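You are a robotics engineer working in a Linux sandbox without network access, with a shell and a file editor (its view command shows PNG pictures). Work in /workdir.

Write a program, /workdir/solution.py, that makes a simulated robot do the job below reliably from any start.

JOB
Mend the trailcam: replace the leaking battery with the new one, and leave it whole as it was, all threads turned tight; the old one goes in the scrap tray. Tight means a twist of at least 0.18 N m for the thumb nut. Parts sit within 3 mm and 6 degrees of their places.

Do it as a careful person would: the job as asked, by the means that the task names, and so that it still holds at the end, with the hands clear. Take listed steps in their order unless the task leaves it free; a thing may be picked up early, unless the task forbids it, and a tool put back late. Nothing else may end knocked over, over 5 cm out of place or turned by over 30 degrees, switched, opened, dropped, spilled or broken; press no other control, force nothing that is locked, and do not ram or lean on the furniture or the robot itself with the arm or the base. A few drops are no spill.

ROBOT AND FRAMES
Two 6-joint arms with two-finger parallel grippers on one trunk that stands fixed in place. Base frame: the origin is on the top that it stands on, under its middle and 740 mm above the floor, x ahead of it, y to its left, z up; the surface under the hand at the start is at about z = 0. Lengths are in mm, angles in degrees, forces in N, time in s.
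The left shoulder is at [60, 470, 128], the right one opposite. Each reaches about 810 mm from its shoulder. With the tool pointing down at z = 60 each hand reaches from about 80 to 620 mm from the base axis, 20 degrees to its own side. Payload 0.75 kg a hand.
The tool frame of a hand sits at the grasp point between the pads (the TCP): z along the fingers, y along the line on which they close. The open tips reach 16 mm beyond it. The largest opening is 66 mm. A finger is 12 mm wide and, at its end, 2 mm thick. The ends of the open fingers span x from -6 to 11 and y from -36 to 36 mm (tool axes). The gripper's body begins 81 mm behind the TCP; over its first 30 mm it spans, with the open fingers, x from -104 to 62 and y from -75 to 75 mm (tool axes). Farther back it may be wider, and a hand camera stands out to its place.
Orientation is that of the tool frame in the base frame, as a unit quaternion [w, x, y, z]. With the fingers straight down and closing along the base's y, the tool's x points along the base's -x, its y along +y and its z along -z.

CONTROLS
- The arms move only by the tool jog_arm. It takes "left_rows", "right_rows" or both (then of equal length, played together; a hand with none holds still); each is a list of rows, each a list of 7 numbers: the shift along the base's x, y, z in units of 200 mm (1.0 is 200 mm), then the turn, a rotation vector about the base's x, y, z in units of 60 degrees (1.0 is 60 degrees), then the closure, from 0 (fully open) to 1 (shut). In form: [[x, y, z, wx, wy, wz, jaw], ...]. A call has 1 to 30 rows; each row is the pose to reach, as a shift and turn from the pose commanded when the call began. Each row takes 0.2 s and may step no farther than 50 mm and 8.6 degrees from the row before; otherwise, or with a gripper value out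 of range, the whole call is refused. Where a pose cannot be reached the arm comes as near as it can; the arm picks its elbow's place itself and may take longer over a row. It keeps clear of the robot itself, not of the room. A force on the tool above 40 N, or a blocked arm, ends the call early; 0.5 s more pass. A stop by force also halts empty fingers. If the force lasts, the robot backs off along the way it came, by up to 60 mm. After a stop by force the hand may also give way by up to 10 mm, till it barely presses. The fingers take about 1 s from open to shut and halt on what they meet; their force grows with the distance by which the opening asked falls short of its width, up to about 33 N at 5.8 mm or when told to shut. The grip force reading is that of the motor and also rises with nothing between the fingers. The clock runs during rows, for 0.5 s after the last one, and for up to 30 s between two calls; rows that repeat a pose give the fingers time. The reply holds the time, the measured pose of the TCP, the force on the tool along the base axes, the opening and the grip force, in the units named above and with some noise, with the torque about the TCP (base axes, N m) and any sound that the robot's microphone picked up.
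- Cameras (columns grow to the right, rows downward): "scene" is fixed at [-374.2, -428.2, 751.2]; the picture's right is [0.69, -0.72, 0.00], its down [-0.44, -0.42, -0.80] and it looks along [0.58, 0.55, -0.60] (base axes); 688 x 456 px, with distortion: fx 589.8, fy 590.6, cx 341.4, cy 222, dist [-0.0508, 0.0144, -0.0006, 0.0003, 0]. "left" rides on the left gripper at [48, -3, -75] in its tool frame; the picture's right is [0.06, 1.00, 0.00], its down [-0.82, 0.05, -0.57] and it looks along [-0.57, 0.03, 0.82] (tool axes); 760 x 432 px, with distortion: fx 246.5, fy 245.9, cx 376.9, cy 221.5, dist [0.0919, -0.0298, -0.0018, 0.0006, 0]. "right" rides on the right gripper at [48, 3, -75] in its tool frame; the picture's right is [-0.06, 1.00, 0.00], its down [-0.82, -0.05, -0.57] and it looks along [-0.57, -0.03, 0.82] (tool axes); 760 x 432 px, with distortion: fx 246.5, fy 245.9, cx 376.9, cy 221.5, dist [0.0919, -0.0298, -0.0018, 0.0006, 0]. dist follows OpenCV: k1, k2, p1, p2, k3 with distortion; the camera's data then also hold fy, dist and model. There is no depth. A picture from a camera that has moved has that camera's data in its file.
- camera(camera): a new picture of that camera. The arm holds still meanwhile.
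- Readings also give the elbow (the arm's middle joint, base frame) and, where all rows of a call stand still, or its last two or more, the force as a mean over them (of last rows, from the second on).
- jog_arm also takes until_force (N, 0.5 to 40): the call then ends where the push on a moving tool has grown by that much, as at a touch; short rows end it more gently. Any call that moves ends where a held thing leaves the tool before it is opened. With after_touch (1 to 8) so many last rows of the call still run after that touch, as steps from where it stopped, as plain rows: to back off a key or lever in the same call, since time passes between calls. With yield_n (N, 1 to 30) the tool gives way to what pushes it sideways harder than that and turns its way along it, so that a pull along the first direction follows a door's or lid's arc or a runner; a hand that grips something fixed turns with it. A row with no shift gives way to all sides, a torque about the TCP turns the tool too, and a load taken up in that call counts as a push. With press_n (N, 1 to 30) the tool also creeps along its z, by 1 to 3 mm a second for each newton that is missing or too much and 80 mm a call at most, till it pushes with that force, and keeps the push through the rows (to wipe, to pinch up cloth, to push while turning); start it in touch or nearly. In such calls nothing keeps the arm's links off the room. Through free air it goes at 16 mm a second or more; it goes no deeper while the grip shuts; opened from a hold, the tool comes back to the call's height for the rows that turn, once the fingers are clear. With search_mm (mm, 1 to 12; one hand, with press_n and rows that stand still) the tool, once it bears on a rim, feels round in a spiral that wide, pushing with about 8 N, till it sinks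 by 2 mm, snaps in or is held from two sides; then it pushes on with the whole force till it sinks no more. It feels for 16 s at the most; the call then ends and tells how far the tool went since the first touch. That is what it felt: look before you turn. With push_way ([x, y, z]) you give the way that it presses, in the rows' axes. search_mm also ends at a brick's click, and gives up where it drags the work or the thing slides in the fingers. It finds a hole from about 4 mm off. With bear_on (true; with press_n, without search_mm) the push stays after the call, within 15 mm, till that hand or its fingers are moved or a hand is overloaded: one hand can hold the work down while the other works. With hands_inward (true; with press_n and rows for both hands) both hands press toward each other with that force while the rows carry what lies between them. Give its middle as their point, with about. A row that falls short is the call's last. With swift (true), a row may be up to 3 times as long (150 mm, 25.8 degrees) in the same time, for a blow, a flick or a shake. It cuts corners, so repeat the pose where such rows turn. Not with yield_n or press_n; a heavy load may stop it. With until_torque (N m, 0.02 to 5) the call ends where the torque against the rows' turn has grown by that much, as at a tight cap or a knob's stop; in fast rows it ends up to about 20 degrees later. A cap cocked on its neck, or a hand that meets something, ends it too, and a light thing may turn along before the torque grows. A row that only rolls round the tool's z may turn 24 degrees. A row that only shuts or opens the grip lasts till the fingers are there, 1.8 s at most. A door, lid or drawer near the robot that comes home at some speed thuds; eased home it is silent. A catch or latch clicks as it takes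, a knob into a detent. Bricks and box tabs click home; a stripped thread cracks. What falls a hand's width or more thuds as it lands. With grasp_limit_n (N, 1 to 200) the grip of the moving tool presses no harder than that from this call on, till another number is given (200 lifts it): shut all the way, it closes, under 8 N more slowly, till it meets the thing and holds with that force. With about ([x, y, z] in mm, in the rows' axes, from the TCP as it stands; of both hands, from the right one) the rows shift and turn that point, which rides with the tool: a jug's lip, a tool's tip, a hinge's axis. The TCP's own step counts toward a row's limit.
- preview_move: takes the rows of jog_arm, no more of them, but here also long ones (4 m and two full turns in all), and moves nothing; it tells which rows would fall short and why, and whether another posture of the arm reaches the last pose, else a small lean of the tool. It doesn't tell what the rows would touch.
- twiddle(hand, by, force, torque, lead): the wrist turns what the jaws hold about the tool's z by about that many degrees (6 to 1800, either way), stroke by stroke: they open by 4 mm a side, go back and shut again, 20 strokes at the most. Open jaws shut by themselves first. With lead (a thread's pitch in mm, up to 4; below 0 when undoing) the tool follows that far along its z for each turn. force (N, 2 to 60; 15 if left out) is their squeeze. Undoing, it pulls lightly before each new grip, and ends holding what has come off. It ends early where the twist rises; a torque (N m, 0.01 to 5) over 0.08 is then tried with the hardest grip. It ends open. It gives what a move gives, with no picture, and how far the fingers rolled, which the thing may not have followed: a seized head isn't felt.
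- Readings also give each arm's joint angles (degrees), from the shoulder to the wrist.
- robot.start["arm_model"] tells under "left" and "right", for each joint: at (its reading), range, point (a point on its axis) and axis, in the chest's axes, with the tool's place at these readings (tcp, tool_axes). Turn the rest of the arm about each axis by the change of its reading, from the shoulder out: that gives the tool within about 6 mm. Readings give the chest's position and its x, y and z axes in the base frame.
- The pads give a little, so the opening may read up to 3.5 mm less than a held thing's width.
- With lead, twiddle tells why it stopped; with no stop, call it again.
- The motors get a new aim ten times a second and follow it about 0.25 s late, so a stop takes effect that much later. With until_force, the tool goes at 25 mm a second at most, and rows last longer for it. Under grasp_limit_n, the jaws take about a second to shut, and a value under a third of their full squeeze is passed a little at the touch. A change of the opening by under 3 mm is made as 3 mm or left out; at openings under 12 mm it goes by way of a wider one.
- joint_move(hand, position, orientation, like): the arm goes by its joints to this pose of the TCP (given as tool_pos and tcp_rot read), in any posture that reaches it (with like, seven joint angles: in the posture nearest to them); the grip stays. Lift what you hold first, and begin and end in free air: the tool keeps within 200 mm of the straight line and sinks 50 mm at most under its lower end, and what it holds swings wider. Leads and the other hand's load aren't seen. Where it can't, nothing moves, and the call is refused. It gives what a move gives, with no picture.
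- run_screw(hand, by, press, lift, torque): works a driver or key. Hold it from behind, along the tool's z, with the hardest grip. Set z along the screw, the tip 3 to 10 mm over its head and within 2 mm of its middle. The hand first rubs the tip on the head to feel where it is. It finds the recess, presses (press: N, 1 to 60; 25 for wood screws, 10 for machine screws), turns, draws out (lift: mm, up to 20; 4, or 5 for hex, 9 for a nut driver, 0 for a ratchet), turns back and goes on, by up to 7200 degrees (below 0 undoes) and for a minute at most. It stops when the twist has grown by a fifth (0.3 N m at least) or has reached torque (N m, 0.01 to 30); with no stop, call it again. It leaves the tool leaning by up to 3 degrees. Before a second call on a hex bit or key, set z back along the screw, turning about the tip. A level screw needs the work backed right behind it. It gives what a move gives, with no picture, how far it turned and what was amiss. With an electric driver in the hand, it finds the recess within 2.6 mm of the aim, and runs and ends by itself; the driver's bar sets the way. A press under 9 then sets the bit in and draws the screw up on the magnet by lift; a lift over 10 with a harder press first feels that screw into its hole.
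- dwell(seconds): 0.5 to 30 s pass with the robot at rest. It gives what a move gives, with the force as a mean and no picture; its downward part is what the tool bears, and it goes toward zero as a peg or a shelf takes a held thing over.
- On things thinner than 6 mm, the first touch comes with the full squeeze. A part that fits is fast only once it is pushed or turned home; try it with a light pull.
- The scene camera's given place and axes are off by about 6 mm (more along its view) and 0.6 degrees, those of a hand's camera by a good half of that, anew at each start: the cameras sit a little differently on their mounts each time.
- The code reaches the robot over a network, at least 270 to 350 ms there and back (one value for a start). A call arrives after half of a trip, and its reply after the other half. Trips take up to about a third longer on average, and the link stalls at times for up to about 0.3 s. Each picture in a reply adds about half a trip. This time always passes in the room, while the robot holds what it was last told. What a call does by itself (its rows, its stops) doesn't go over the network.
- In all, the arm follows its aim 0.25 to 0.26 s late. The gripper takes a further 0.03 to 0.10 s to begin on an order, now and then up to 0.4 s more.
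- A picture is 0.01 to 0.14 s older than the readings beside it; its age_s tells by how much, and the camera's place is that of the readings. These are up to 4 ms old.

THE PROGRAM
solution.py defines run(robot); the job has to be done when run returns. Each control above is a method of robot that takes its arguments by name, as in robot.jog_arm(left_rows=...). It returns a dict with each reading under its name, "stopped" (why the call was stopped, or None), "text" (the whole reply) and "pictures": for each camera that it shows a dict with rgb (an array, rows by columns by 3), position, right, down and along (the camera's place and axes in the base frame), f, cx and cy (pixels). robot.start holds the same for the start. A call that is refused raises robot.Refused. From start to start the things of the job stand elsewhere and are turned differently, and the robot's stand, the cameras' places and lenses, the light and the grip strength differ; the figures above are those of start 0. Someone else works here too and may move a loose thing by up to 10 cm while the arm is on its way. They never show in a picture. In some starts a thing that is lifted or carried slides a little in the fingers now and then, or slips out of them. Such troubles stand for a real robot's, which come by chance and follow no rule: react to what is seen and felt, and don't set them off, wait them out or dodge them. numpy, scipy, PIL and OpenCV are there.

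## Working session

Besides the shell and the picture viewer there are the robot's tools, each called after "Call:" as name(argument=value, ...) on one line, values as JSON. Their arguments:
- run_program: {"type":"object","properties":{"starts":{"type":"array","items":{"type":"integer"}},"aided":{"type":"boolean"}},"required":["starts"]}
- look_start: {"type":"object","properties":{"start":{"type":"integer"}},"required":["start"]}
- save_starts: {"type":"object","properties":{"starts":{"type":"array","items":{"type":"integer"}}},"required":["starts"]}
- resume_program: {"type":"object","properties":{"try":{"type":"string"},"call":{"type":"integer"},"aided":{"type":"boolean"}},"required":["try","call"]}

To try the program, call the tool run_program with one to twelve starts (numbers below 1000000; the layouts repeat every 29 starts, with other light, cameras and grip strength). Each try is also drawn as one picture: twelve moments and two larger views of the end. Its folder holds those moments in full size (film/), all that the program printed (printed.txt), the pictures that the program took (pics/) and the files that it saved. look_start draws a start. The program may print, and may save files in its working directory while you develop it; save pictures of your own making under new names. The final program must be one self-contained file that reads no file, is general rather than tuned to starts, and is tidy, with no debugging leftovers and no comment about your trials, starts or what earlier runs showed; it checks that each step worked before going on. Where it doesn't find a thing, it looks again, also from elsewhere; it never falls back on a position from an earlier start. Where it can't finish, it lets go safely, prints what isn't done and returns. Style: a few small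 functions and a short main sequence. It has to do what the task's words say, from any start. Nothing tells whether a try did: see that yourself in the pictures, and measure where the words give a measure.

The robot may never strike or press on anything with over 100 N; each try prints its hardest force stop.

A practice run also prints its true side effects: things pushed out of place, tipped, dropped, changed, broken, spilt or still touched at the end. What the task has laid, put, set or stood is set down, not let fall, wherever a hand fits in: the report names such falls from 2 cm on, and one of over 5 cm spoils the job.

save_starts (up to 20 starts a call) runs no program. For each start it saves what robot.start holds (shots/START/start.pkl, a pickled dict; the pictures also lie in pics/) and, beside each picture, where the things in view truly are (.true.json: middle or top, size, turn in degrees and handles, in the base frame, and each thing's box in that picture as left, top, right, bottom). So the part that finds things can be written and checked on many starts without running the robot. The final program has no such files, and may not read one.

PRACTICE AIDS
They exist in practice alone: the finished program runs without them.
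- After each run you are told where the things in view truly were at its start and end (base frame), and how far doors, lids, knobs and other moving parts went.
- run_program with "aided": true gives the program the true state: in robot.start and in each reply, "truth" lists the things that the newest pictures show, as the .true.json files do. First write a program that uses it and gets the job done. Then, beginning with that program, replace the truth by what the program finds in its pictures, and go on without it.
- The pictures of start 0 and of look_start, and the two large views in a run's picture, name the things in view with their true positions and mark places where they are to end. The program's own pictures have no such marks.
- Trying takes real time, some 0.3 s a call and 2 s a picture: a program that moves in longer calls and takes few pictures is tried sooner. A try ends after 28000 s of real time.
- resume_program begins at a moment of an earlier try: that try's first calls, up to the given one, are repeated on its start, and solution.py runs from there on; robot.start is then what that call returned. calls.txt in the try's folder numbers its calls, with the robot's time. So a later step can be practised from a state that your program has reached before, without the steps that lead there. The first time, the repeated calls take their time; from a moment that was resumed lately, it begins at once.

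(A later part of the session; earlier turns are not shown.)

```bash
cd /workdir/dev && wc -l src/*.py && cat src/f_job.py
```

```text
   61 src/a_geom.py
  195 src/b_vision.py
   93 src/c_things.py
  263 src/d_arm.py
  292 src/e_bench.py
  355 src/f_job.py
 1259 total
# ---------------------------------------------------------------- taking and putting

def over(part, grip):
    """The hand's pose drawn back from this grip till the fingertips are clear of the part."""
    return grip @ frame(Z * (part.grip_height - part.height - TIP - 7))


def close_on(arm, part, force=200):
    """Shuts the fingers on the part; a little higher if they meet something wider."""
    for _ in range(3):
        gap = arm.shut(force)
        if gap < part.grip_width + 1.5:
            break
        arm.open(part.grip_width + 14)
        arm.move(raised(arm.pose, 1.5))
    if not -4 < gap - part.grip_width < 1.5:
        raise Mishap('the fingers did not close on it')


def grasp(arm, part, grip):
    """From over the part: brings the open fingers down round it and shuts them."""
    arm.open(part.grip_width + 20)
    goal = frame((grip - over(part, grip))[:3, 3]) @ arm.settle(over(part, grip), within=1.2)
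    for _ in range(2):
        arm.move(goal, 6)
        if (arm.pose - grip)[2, 3] < 5.5:
            arm.settle(grip, within=0.8)
            return close_on(arm, part)
    raise Mishap('the fingers came down on something')


def lift(arm, part, pose, by):
    """Lifts the gripped part, which is at this pose."""
    arm.load, arm.hold = part, inv(arm.pose) @ pose
    part.pose = part.rise = None
    arm.move(raised(arm.pose, by), 4, 0)


def check_hold(arm):
    """Measures how the load now lies in the fingers."""
    if not arm.holding:
        raise Mishap('it slipped out of the fingers')
    view = arm.look()
    tool = view.pose @ inv(frame(arm.errors[12:15], arm.errors[15:18]) @ arm.mount)
    tilt = 1.5 if arm.hold[2, 2] < -0.99 else 0.2  # the camera of a leaning hand cannot tell the tilt
    arm.hold = inv(tool) @ measure(view, arm.load, tool @ arm.hold, [1.5, 0.5, 3, 0.5, tilt, 0.5], (0, 4, 8))


def let_go(arm, part, play=14):
    """Opens the fingers and lifts them clear of the part."""
    arm.load = None
    arm.open(part.grip_width + play)
    arm.move(raised(arm.pose, part.height - part.grip_height + TIP + 10), 6)


def pick_up(bench, part, arms):
    """Picks the part up from the table with the first of these arms that can get at it, and returns that arm."""
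    for arm in arms:
        bench.use(arm).open()
        pose, grip = hover(bench, arm, part)
        if pose is not None:
            arm.move(over(part, grip), 20)
            if arm.look().likeness(part, pose) < 0.2:
                raise Mishap('it has been moved')
            grasp(arm, part, grip)
            lift(arm, part, pose, 40)
            check_hold(arm)
            return arm
    raise Failed(f'no hand can get at the {part.name}')


def take(bench, part):
    """Gets the part, from wherever it is, into the proper grip of the nearer arm, and returns that arm."""
    nearer = bench.arms[0]
    if part.rise is not None:
        take_off(bench, bench.use(nearer), part)
        return nearer
    above = apply(part.pose, Z * (part.grip_height + 65))
    arm = pick_up(bench, part, sorted(bench.arms, key=lambda arm: not arm.reaches(arm.facing(above, 0))))
    for _ in range(5):
        proper = norm(turn_between(part.grip, inv(arm.hold))) < 8
        if proper and part.lying:
            part.regard_as(lying=False)
            arm.hold = arm.hold @ part.FALLEN
        elif proper and arm is nearer:
            return arm
        arm = hand_over(bench, arm, nearer)
    raise Mishap('no proper grip was got')


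def take_off(bench, arm, part):
    """Lifts the part off the trailcam."""
    if part in bench.nuts:
        pose = unscrew(bench, arm, part)
    else:
        pose = raised(bench.seat(part), part.rise)
        arm.travel(over(part, pose @ part.grip))
        grasp(arm, part, pose @ part.grip)
    lift(arm, part, pose, part.entry - part.rise + 8)


def set_down(bench, arm, pose):
    """Stands the load at this pose, feeling for what bears it."""
    part = arm.load
    arm.travel(raised(pose @ inv(arm.hold), 40))
    check_hold(arm)
    goal = pose @ inv(arm.hold)
    arm.move(raised(goal, 12), 8)
    arm.lower(goal, 8)
    arm.move(arm.pose, press=0)
    there = arm.pose @ arm.hold
    bench.note_place(part, upright(*there[:3, 3], heading(there[:, 0])))
    let_go(arm, part)


def hand_over(bench, giver, taker):
    """Gets the load into a fresh grip of the taker by way of the table."""
    part = giver.load
    set_down(bench, giver, bench.free_spot(giver, taker))
    return pick_up(bench, part, [taker])


def insert(arm, seat):
    """Lowers the load onto its seat. Where it is held up, it is lifted a little and tried at the likeliest place left."""
    part = arm.load
    arm.travel(raised(seat @ part.grip, part.entry + 14))
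    check_hold(arm)
    offsets = np.stack(np.meshgrid(*[np.arange(-5, 5.1, 0.2)] * 2, 0), -1).reshape(-1, 3)
    chance, left = 1 / (1 + norm(offsets / (1.5, 1, 1)) ** 3), part.entry + 1
    for _ in range(20):
        offset, before = offsets[chance.argmax()], left
        goal = arm.settle(seat @ frame(offset + Z * (left + 3)) @ inv(arm.hold), part.grip_height)
        left = arm.lower(raised(goal, -left - 3), 9)
        if left < part.home:
            return
        reached = (inv(seat) @ arm.pose @ arm.hold)[:3, 3] * (1, 1, 0)
        for tried in (offset, reached):
            chance *= 1 - 0.7 * np.exp(-norm(offsets - tried) ** 2 / 0.8)
        if left < before - 4:
            chance /= 1 + norm((offsets - reached) / 1.8) ** 4
        arm.move(raised(arm.pose, 3), 3, 0)
    raise Mishap('it does not go in')


def touch(bench, arm, part, start=0):
    """Feels with the shut fingertips, from so far above, for the part's top. Returns its height over its place."""
    top = raised(bench.seat(part), part.height + TIP) @ DOWN
    arm.travel(raised(top, start + 12))
    arm.shut()
    left = arm.lower(raised(arm.settle(raised(top, start + 7), within=1.5), -start - 7), 11)
    arm.move(raised(top, left + 15), 8, 0)
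    return left


def feel(bench, arm, part, start=0):
    """Notes by touch whether and how high the part sits on its place."""
    height = touch(bench, arm, part, start)
    part.rise = None if height < -3.5 else 0 if height < 2.3 else height


# ---------------------------------------------------------------- threads

PITCH, THREAD_LENGTH, STROKE = 1.0, 6.0, 300
TWIST_AIM, TWIST_LEAST = 0.29, 0.23  # N m; the job asks for 0.18


def nut_pose(bench, arm, nut, rise, roll):
    """The nut's pose on its stud, turned to suit a wrist at this roll."""
    return arm.facing(apply(bench.seat(nut), Z * rise), roll) @ DOWN


def comes_up(arm):
    """Whether what the hand holds follows a light pull."""
    held = arm.pose
    arm.move(raised(held, 3), press=-6)
    free = (arm.pose - held)[2, 3] > 2.2
    arm.move(arm.pose if free else held, press=0)
    return free


def regrip(arm, nut, pose, force=200):
    arm.open(nut.width + 12)
    arm.roll(arm.solve(pose @ nut.grip)[5] - arm.joints[5])
    arm.settle(pose @ nut.grip, within=0.8)
    close_on(arm, nut, force)


def unscrew(bench, arm, nut):
    """Turns the nut off its thread, stroke by stroke. Returns its pose in the hand."""
    pose = nut_pose(bench, arm, nut, nut.rise, STROKE / 2)
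    arm.travel(over(nut, pose @ nut.grip))
    grasp(arm, nut, pose @ nut.grip)
    for _ in range(16):
        hold = inv(arm.pose) @ pose
        arm.roll(-STROKE)
        nut.rise = min(nut.rise + PITCH * STROKE / 360, THREAD_LENGTH)
        if comes_up(arm):
            return arm.pose @ hold
        pose = nut_pose(bench, arm, nut, nut.rise, STROKE / 2)
        regrip(arm, nut, pose)
    raise Mishap('it does not come off')


def tighten(arm, friction):
    """Turns the gripped nut on in small steps up to the twist aimed at. Returns the greatest twist that it bore."""
    twist = 0
    for step in range(45):
        arm.roll(1.5, rest=6)
        twist = max(twist, arm.read('ft_torque')[2] - friction)
        if twist > TWIST_AIM or (step > 5 and twist < 0.07):
            break
    return twist


def screw_on(bench, arm, nut):
    """Runs the nut, which the hand holds on its stud, down with a light grip, and then tightens it."""
    arm.move(arm.pose, press=4)
    arm.roll(STROKE, rest=6, until_torque=0.14)
    friction = [arm.read('ft_torque')[2]]
    if comes_up(arm):
        raise Mishap('it did not catch its thread')
    arm.load, nut.rise = None, THREAD_LENGTH - PITCH
    for stroke in range(14):
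        regrip(arm, nut, nut_pose(bench, arm, nut, max(nut.rise, 1), -STROKE / 2), 20)
        seated = arm.roll(STROKE, rest=6, until_torque=0.14)
        friction.append(arm.read('ft_torque')[2])
        nut.rise = max(nut.rise - PITCH * STROKE / 360, 0)
        if seated or stroke > 8:
            let_go(arm, nut, 20)
            arm.reset_aim()
            grasp(arm, nut, nut_pose(bench, arm, nut, nut.rise, -60) @ nut.grip)
            if tighten(arm, max(np.median(friction), 0)) > TWIST_LEAST:
                return let_go(arm, nut)
    raise Mishap('it does not get tight')


# ---------------------------------------------------------------- the job

def prepare(bench, _):
    """Finds the things, gives the work to the arm that is nearer to the trailcam, and has it feel the cover's height."""
    for arm in bench.arms:
        arm.reset_aim()
    withdraw(bench.arms[1])
    bench.use(bench.arms[0])
    for thing in (bench.tray, bench.new_cell):
        if thing.pose is None:
            search(bench, thing)
    pose = bench.trailcam.pose
    bench.arms.sort(key=lambda arm: norm((arm.shoulder - pose)[:2, 3]))
    if pose[:3, 0] @ (bench.arms[0].shoulder - pose)[:3, 3] < 0:
        bench.trailcam.pose = pose @ upright(0, 0, 0, 180)
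    arm = bench.use(bench.arms[0])
    arm.correct_height(touch(bench, arm, bench.cover))


def remove(bench, part):
    if part.rise is None:
        return search(bench, part)
    arm = take(bench, part)
    set_down(bench, arm, bench.free_spot(arm, arm))


def scrap(bench, cell):
    if cell.rise == 0:
        check_leak(bench)
    arm = take(bench, cell)
    pose, _ = hover(bench, arm, bench.tray)
    if pose is None:
        arm = hand_over(bench, arm, bench.arms[arm is bench.arms[0]])
        pose, _ = hover(bench, arm, bench.tray)
    if pose is None:
        raise Failed('no hand can get at the scrap tray')
    set_down(bench, arm, raised(pose, TRAY_FLOOR))
    arm.open()
    arm.travel(arm.drawn_in(raised(arm.pose, 75) @ frame(X * 20)))
    stands, cell.pose = cell.pose, None
    if not spot(bench, bench.tray, [arm.look()]):
        search(bench, bench.tray)
    cell.pose = stands
    if distance(bench.tray, bench.tray.pose, stands[:3, 3]) > -cell.width / 2:
        raise Mishap('it is not in the tray')


def fit(bench, part):
    arm = take(bench, part)
    if part in bench.nuts:
        insert(arm, nut_pose(bench, arm, part, 0, -STROKE / 2))
        screw_on(bench, arm, part)
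    else:
        insert(arm, bench.seat(part))
        arm.move(arm.pose, press=0)
        part.rise = 0
        let_go(arm, part, 4 if part.round else 14)  # rails run close beside the batteries
    feel(bench, arm, part)
    if part.rise != 0:
        raise Mishap('it does not sit in its place')


def recover(bench):
    """After a mishap: lifts the hand clear, stands what it still holds on the table, and finds what it has lost."""
    arm, part = bench.arm, bench.arm.load
    if arm.holding:
        last = None
    else:
        last, arm.load = part and arm.pose @ arm.hold, None
        arm.open(arm.read('finger_gap') + 5)
    arm.move(arm.drawn_in(raised(arm.pose, 60)), 4, 0)
    arm.reset_aim()
    if arm.load:
        set_down(bench, arm, bench.free_spot(arm, arm))
    elif part:
        if norm((last - bench.seat(part))[:2, 3]) < 8:
            feel(bench, arm, part, part.entry)
        if part.rise is None:
            part.pose = upright(*last[:2, 3], 0, heading(last[:, 0]))


def attempt(bench, step, part):
    """Does a step, beginning it anew after a mishap."""
    for tried in range(5):
        try:
            if tried:
                recover(bench)
                if isinstance(part, Battery) and part.pose is not None:
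                    search(bench, part)
            return step(bench, part)
        except (Mishap, bench.robot.Refused) as mishap:
            print(f'{step.__name__} {part.name}: {mishap}')
    raise Failed(f'the {part.name} could not be handled')


def stand_clear(bench):
    """Lets go of what is still held, on the table if that can be done, and takes the hand away."""
    try:
        if bench.arm.load:
            recover(bench)
    except (Failed, bench.robot.Refused) as trouble:
        print(f'Could not set the part down: {trouble}')
    bench.arm.open(bench.arm.read('finger_gap') + 5)
    withdraw(bench.arm)


def run(robot):
    bench = Bench(robot)
    outer = [*bench.nuts, bench.cover, bench.bar]
    steps = [(prepare, bench.trailcam), *((remove, part) for part in outer),
             (scrap, bench.cells[1]), (fit, bench.new_cell), *((fit, part) for part in reversed(outer))]
    try:
        while steps:
            attempt(bench, *steps[0])
            steps.pop(0)
        print('The trailcam is mended.')
    except Failed as trouble:
        print(f'Stopped, as {trouble}. Not done:', ', '.join(f'{step.__name__} {part.name}' for step, part in steps))
    stand_clear(bench)
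```

```bash
cd /workdir/dev && cat src/a_geom.py src/b_vision.py src/c_things.py
```

```text
from operator import itemgetter

import cv2
import numpy as np
from scipy.spatial import ConvexHull
from scipy.spatial.transform import Rotation

X, Y, Z = np.eye(3)
DOWN = np.diag([1.0, -1, -1, 1])  # turns an upright frame into that of a hand with its fingers down


class Failed(Exception):
    """A step that cannot be finished."""


class Mishap(Failed):
    """A step that went wrong and can be tried again."""


# ---------------------------------------------------------------- frames

def frame(at=(0, 0, 0), turn=(0, 0, 0)):
    """4x4 pose from a place and a rotation vector in degrees."""
    pose = np.eye(4)
    pose[:3, :3] = cv2.Rodrigues(np.radians(np.array(turn, float)))[0]
    pose[:3, 3] = at
    return pose


def upright(x, y, z=0.0, yaw=0.0):
    return frame((x, y, z), Z * yaw)


def raised(pose, by):
    return frame(Z * by) @ pose


def inv(pose):
    return np.linalg.inv(pose)


def apply(pose, points):
    return np.asarray(points, float) @ pose[:3, :3].T + pose[:3, 3]


def turn_between(a, b):
    """Rotation vector (base axes, degrees) that takes pose a's axes to pose b's."""
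    return Rotation.from_matrix(b[:3, :3] @ a[:3, :3].T).as_rotvec(degrees=True)


def heading(vector):
    return np.degrees(np.arctan2(vector[1], vector[0]))


def wrap(angle):
    return (angle + 180) % 360 - 180


def norm(vectors):
    return np.linalg.norm(vectors, axis=-1)

# ---------------------------------------------------------------- outlines in pictures

class Solid:
    """A convex piece of a thing, with sample points along its edges."""

    def __init__(self, corners):
        self.corners = np.array(corners, float)
        hull = ConvexHull(self.corners)
        self.planes = np.unique(hull.equations.round(6), axis=0)
        samples = []
        for i, others in enumerate(hull.neighbors):
            for j in others[others > i]:
                one, two = hull.equations[[i, j], :3]
                if one @ two < 0.9999:
                    a, b = self.corners[np.intersect1d(hull.simplices[i], hull.simplices[j])]
                    count = int(np.ceil(norm(b - a) / 1.5))
                    samples += [(a + (b - a) * (k + 0.5) / count, (b - a) / norm(b - a), one, two)
                                for k in range(count)]
        self.samples = np.array(samples)

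    def at(self, pose):
        return Solid(apply(pose, self.corners))

    def rim(self, eye):
        """Point, tangent and outward direction of the edges that bound the solid as seen from eye."""
        facing = np.einsum('nij,nj->ni', self.samples[:, 2:], eye - self.samples[:, 0]) > 0
        point, tangent, one, two = self.samples[facing[:, 0] != facing[:, 1]].transpose(1, 0, 2)
        outward = np.cross(tangent, eye - point)
        outward *= (np.sign((outward * (one + two)).sum(1)) / (norm(outward) + 1e-9))[:, None]
        return np.stack([point, tangent, outward], 1)

    def meets(self, points, eye):
        """Whether the line of sight through each point meets the solid."""
        height = self.planes[:, :3] @ eye + self.planes[:, 3]
        slope = (points - eye) @ self.planes[:, :3].T + 1e-9
        cross = -height / slope
        return np.where(slope < 0, cross, 0).max(1) < np.where(slope > 0, cross, np.inf).min(1)


def block(length, width, low, high):
    return Solid([(x * length / 2, y * width / 2, z) for x in (-1, 1) for y in (-1, 1) for z in (low, high)])


def drum(radius, low, high, centres=((0, 0),)):
    """An upright cylinder, or with several centres a block with rounded corners."""
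    return Solid([(x + radius * np.cos(a), y + radius * np.sin(a), z)
                  for x, y in centres for a in np.radians(range(0, 360, 10)) for z in (low, high)])


def sample(image, pixels):
    """Image values at pixels (any leading shape); zero outside."""
    flat = np.asarray(pixels, np.float32).reshape(-1, 2)
    padded = np.resize(flat, (len(flat) // 1000 + 1, 1000, 2))
    values = cv2.remap(image, padded, None, cv2.INTER_LINEAR).reshape(-1, *image.shape[2:])
    return values[:len(flat)].reshape(pixels.shape[:-1] + image.shape[2:])


def closed(mask, size):
    """The mask with its gaps of up to this size filled."""
    return cv2.morphologyEx(np.uint8(mask), cv2.MORPH_CLOSE, np.ones((size, size)))


def joined(mask, seeds):
    """The pieces of the mask that hold a seed."""
    labels = cv2.connectedComponents(mask, connectivity=4)[1]
    return mask & np.isin(labels, labels[seeds])


def colour_masks(rgb):
    """Masks of the colours that matter, judged against the yellow table in the same picture."""
    logs = np.log(cv2.GaussianBlur(rgb, (0, 0), 0.8) + 6)
    warm, yellow, light = logs[..., 0] - logs[..., 1], logs[..., 1] - logs[..., 2], logs.mean(2)
    table = (yellow > min(0.3, yellow.max() - 0.1)) & (abs(warm - 0.2) < 0.25) & (light > np.median(light))
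    warm, yellow, light = (tone - np.median(tone[table]) for tone in (warm, yellow, light))
    table = closed((abs(warm - 0.02) < 0.13) & (abs(yellow - 0.02) < 0.22) & (light > -1.0), 3)
    green = closed((warm < -0.09) & (yellow > -0.38) & (light < -0.25), 3)
    grey = closed((yellow < -0.22) & (warm < 0.1), 3)
    gold, blue = (yellow > 0.25) & (warm < 0.25), (warm < -0.38) & (yellow < -0.7)
    return {'table': joined(table, closed(1 - table, 35) == 0),  # without the small drawings on the leaflet
            'green': closed(1 - closed(1 - green, 3), 15),  # with the spots of the camouflage
            'label': joined(closed(grey | gold, 7), blue),  # the side of a battery
            'red': closed(warm > 0.33, 3),
            'grey': grey}


class View:
    """A picture with its lens. pose is the camera's place; clear masks out the fingers."""

    CHANNELS = np.array([[0.4, 1.0, 0.0], [0.45, -1.0, 1.0], [0.15, 0.0, -1.0]], np.float32)  # light, red, yellow

    def __init__(self, picture):
        self.rgb = cv2.GaussianBlur(np.asarray(picture['rgb'], np.float32), (0, 0), 0.7)
        self.focal = np.array([picture['f'], picture.get('fy', picture['f'])])
        self.centre = np.array([picture['cx'], picture['cy']])
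        self.dist = np.array(picture.get('dist', np.zeros(5)), float)
        self.pose = frame(picture['position'])
        self.pose[:3, :3] = Rotation.from_matrix([picture[key] for key in ('right', 'down', 'along')]).as_matrix().T
        self.clear = np.zeros(self.rgb.shape[:2], np.uint8)
        self.clear[3:-3, 3:-3] = 1
        self.colours = colour_masks(self.rgb)

    def pixels(self, points):
        """Pixels of points given in the camera's frame."""
        k1, k2, p1, p2, k3 = self.dist
        x, y = points[:, :2].T / np.maximum(points[:, 2], 1.0)
        r2 = np.minimum(x * x + y * y, 3.2)
        gain = 1 + r2 * (k1 + r2 * (k2 + r2 * k3))
        bent = np.c_[x * gain + 2 * p1 * x * y + p2 * (r2 + 2 * x * x),
                     y * gain + 2 * p2 * x * y + p1 * (r2 + 2 * y * y)]
        return np.clip(bent * self.focal + self.centre, -2e4, 2e4)

    def shows(self, colour, points):
        """Which of these points are in sight and have the colour."""
        return sample(self.colours[colour] & self.clear, self.pixels(apply(inv(self.pose), points))) > 0

    def outline(self, solids, to_camera):
        """Samples of a thing's silhouette, where this picture should show it."""
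        eye = inv(to_camera)[:3, 3]
        edges = np.concatenate([solid.rim(eye) for solid in solids])
        edges = edges[sample(self.clear, self.pixels(apply(to_camera, edges[:, 0]))) > 0]
        for solid in solids:
            edges = edges[~solid.meets(edges[:, 0] + 0.5 * edges[:, 2], eye)]
        return edges

    def trace(self, edges, to_camera):
        """Edge samples in the picture: pixel, unit tangent, outward unit normal, and pixels per mm of edge."""
        at = self.pixels(apply(to_camera, edges[:, 0]))
        along, outward = (self.pixels(apply(to_camera, edges[:, 0] + edges[:, k])) - at for k in (1, 2))
        size = norm(along) + 1e-9
        along /= size[:, None]
        across = along[:, ::-1] * (1, -1)
        return at, along, across * np.sign((across * outward).sum(1, keepdims=True)), size

    def match(self, edges, to_camera, span):
        """For each edge sample: the best edge pixel within span across it, its normal, strength and size."""
        at, along, across, size = self.trace(edges, to_camera)
        steps = np.arange(-span - 1.5, span + 1.6, 0.5)
        line = at[:, None] + steps[:, None] * across[:, None]
        tone = sum(sample(self.rgb, line + k * along[:, None]) for k in (-1.5, 0, 1.5)) @ self.CHANNELS / 3
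        change = tone[:, 4:] - tone[:, :-4]
        slope, free = norm(change), sample(self.clear, line) > 0
        before, here, after = slope[:, :-2], slope[:, 1:-1], slope[:, 2:]
        peak = (here >= before) & (here > after) & free[:, :-6] & free[:, 6:]
        onto_table = np.where(change[:, 1:-1, 2] > 0, 1, 0.25)
        contrast = peak * here * onto_table / (tone[..., 0].mean(1, keepdims=True) + 20)
        best = np.arange(len(at)), (contrast * np.exp(-(steps[3:-3] / span) ** 2)).argmax(1)
        refine = (after - before)[best] / np.maximum(2 * here - before - after, 1e-3)[best] / 4
        offset = steps[3:-3][best[1]] + np.clip(refine, -0.25, 0.25)
        strength = np.clip((contrast[best] - 0.04) / 0.12, 0, 1)
        return at + offset[:, None] * across, across, strength, np.minimum(size, 1.5)

    def fit(self, outline, to_camera, mean, doubt, start=None, spans=(10, 7, 5, 3, 2, 2)):
        """Finds the parameters x, of this prior mean and covariance, that lay an outline on the picture's edges.

        to_camera(x) is the thing's pose in the camera and outline(pose) its edge samples.
        Returns the share of the outline that lies on an edge, x, and the covariance of x.
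        """
        x, prior = mean if start is None else start, np.linalg.inv(doubt)
        for span in spans:
            edges = outline(to_camera(x))
            if len(edges) < 15:
                return 0.0, mean, doubt
            found, across, strength, size = self.match(edges, to_camera(x), span)
            miss, *nudged = [((self.pixels(apply(to_camera(x + nudge), edges[:, 0])) - found) * across).sum(1)
                             for nudge in np.vstack([0 * x, np.eye(len(x)) * 0.01])]
            slopes, step = (np.transpose(nudged) - miss[:, None]) / 0.01, 0 * x
            for cut in np.linspace(1.5, 0.6, 6) * span:
                weight = 0.3 * strength * size * np.clip(1 - ((miss + slopes @ step) / cut) ** 2, 0, 1) ** 2
                known = slopes.T * weight @ slopes + prior
                step = -np.linalg.solve(known, slopes.T @ (weight * miss) + prior @ (x - mean))
            x = x + step
        share = np.average((abs(miss + slopes @ step) < 1.0) & (strength > 0.2), weights=size)
        return share, x, np.linalg.inv(known)

    def likeness(self, thing, pose):
        """How well the thing's colour fills its silhouette at this pose and stays out of a ring round it."""
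        to_camera = inv(self.pose) @ pose
        shapes = [self.pixels(apply(to_camera, solid.corners)) for solid in thing.patch]
        ring = int(np.clip(7 * self.focal[0] / norm(to_camera[:3, 3]), 3, 15))
        low = np.clip(np.vstack(shapes).min(0) - ring - 1, 0, None).astype(int)
        high = np.clip(np.vstack(shapes).max(0) + ring + 2, 0, None).astype(int)
        window = np.s_[low[1]:high[1], low[0]:high[0]]
        clear, colour = self.clear[window], self.colours[thing.colour][window]
        if not clear.any():
            return 0.0
        inside = np.zeros_like(clear)
        hulls = [cv2.convexHull(np.int32((shape - low) * 8)) for shape in shapes]
        for hull in hulls:
            cv2.fillConvexPoly(inside, hull, 1, shift=3)
        around = (cv2.dilate(inside, np.ones((2 * ring + 1,) * 2)) - inside) & clear
        area = max(inside.sum(), max(map(cv2.contourArea, hulls)) / 64)
        inside &= clear
        return (inside & colour).sum() / max(inside.sum(), 0.75 * area) - (around & colour).sum() / (around.sum() + 1)


# ---------------------------------------------------------------- the things

GRID = np.stack(np.meshgrid(np.arange(-150, 700, 6.0), np.arange(-750, 750, 6.0), 0), -1)[:, :, 0]
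SQUARES = GRID.reshape(-1, 3)  # the table, square by square
STUD_X, STUD_TOP, TRAY_FLOOR, PAD_MIDDLE = 56, 177, 4, 3
BODY = [block(150, 90, 0, 3), block(133, 51.3, 3, 94), block(136, 52, 94, 125)]
NUT = [drum(13.15, 6, 16.7), drum(8, 0, 6)]
COVER = [block(136, 52, 0, 40)]
BAR = [block(60, 14, 4.5, 12.5), block(126, 18, 0, 4.5)]
CELL = [drum(13, 0, 48), drum(4, 48, 50)]
TRAY = [drum(8, 0, 25, [(x, y) for x in (-47, 47) for y in (-34.5, 34.5)])]


class Thing:
    """Its frame is at the middle of its foot, x along its length. pose: where it stands on the table, if known."""

    def __init__(self, name, solids, colour):
        self.name, self.pose = name, None
        self.shape(solids, colour)

    def shape(self, solids, colour):
        self.solids, self.colour = solids, colour
        self.length, self.width, self.height = np.ptp(np.vstack([solid.corners for solid in solids]), axis=0)
        self.round = self.length < 1.1 * self.width
        top = solids[0].corners[:, 2].max()
        self.patch = [drum(self.width / 2, top - 2, top)] if self.round else solids  # what shows its colour


class Part(Thing):
    """A thing that belongs at place (x, z) on the trailcam. It is held across its first solid, at grip_height.

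    Heights over its place: from entry on it is clear of the trailcam; under home it is past all that could hold
    it up; rise is where it now sits, None while it is off.
    """

    def __init__(self, name, solids, colour, place, grip_height, entry, home, rise=0):
        super().__init__(name, solids, colour)
        self.place, self.entry, self.home, self.rise = upright(place[0], 0, place[1]), entry, home, rise
        self.grip_height, self.grip_width = grip_height, np.ptp(solids[0].corners[:, 1])
        self.grip, self.lying = frame(Z * grip_height) @ DOWN, False


class Battery(Part):
    """It stands plus end up. If it lies, x is toward its minus end, and it is gripped aslant, so as to be stood up."""

    FALLEN = frame((25, 0, 13), -Y * 90)
    ASLANT = upright(-11, 0, 12.5) @ DOWN @ frame(turn=Y * 35) @ frame(-Z * 12)

    def __init__(self, name, x, grip_height=53.5, rise=0):
        super().__init__(name, CELL, 'grey', (x, 97), grip_height, entry=50, home=20, rise=rise)
        self.grip = self.straight = frame(-X * PAD_MIDDLE) @ self.grip

    def regard_as(self, lying):
        self.shape(*([solid.at(self.FALLEN) for solid in CELL], 'label') if lying else (CELL, 'grey'))
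        self.grip, self.lying = self.ASLANT if lying else self.straight, lying
        self.grip_height = self.grip[2, 3]


def climb(view, thing, pose):
    """Moves a guess of a thing's pose uphill in likeness."""
    best = view.likeness(thing, pose)
    ways = np.array([(1, 0, 0, 0), (0, 1, 0, 0)] + [(0, 0, 0, 1)] * (not thing.round))
    for stride in (16, 8, 8, 4, 2, 12, 6, 3, 1.5, 1):
        for way in np.vstack([ways, -ways]):
            score = view.likeness(thing, pose @ upright(*stride * way))
            if score > best:
                best, pose = score, pose @ upright(*stride * way)
    return best, pose


def sightings(view, thing, where=True):
    """Poses on these squares at which the picture seems to show the thing, with their likeness, the best first."""
    floor, found = 0 if thing.pose is None else thing.pose[2, 3], []
    patches = view.shows(thing.colour, SQUARES + Z * (floor + thing.patch[0].corners[:, 2].mean())) & where
    count, labels = cv2.connectedComponents(np.uint8(patches).reshape(GRID.shape[:2]), connectivity=4)
    for patch in (GRID[labels == label] for label in range(1, count)):
        if 36 * len(patch) > 0.25 * thing.length * thing.width:
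            guesses = [upright(*patch.mean(0)[:2], floor, yaw) for yaw in range(0, 1 if thing.round else 180, 15)]
            guesses.sort(key=lambda pose: -view.likeness(thing, pose))
            found.append(max((climb(view, thing, pose) for pose in guesses[:3]), key=itemgetter(0)))
    return sorted(found, key=itemgetter(0), reverse=True)


def measure(view, thing, pose, spread, drops=(0,)):
    """The thing's pose by its outline, sought near this pose and so far below; unchanged if no outline fits."""
    def posed(x):
        return pose @ frame(x[:3] + Z * (thing.height - 6), x[3:]) @ frame(-Z * (thing.height - 6))
    fits = [view.fit(lambda to_camera: view.outline(thing.solids, to_camera), lambda x: inv(view.pose) @ posed(x),
                     np.zeros(6), np.diag(np.square(spread)), np.array([0, 0, -drop, 0, 0, 0.0])) for drop in drops]
    share, x, _ = max(fits, key=lambda fit: fit[0] - 0.01 * norm(fit[1]))
    return posed(x) if share > 0.65 else pose
```

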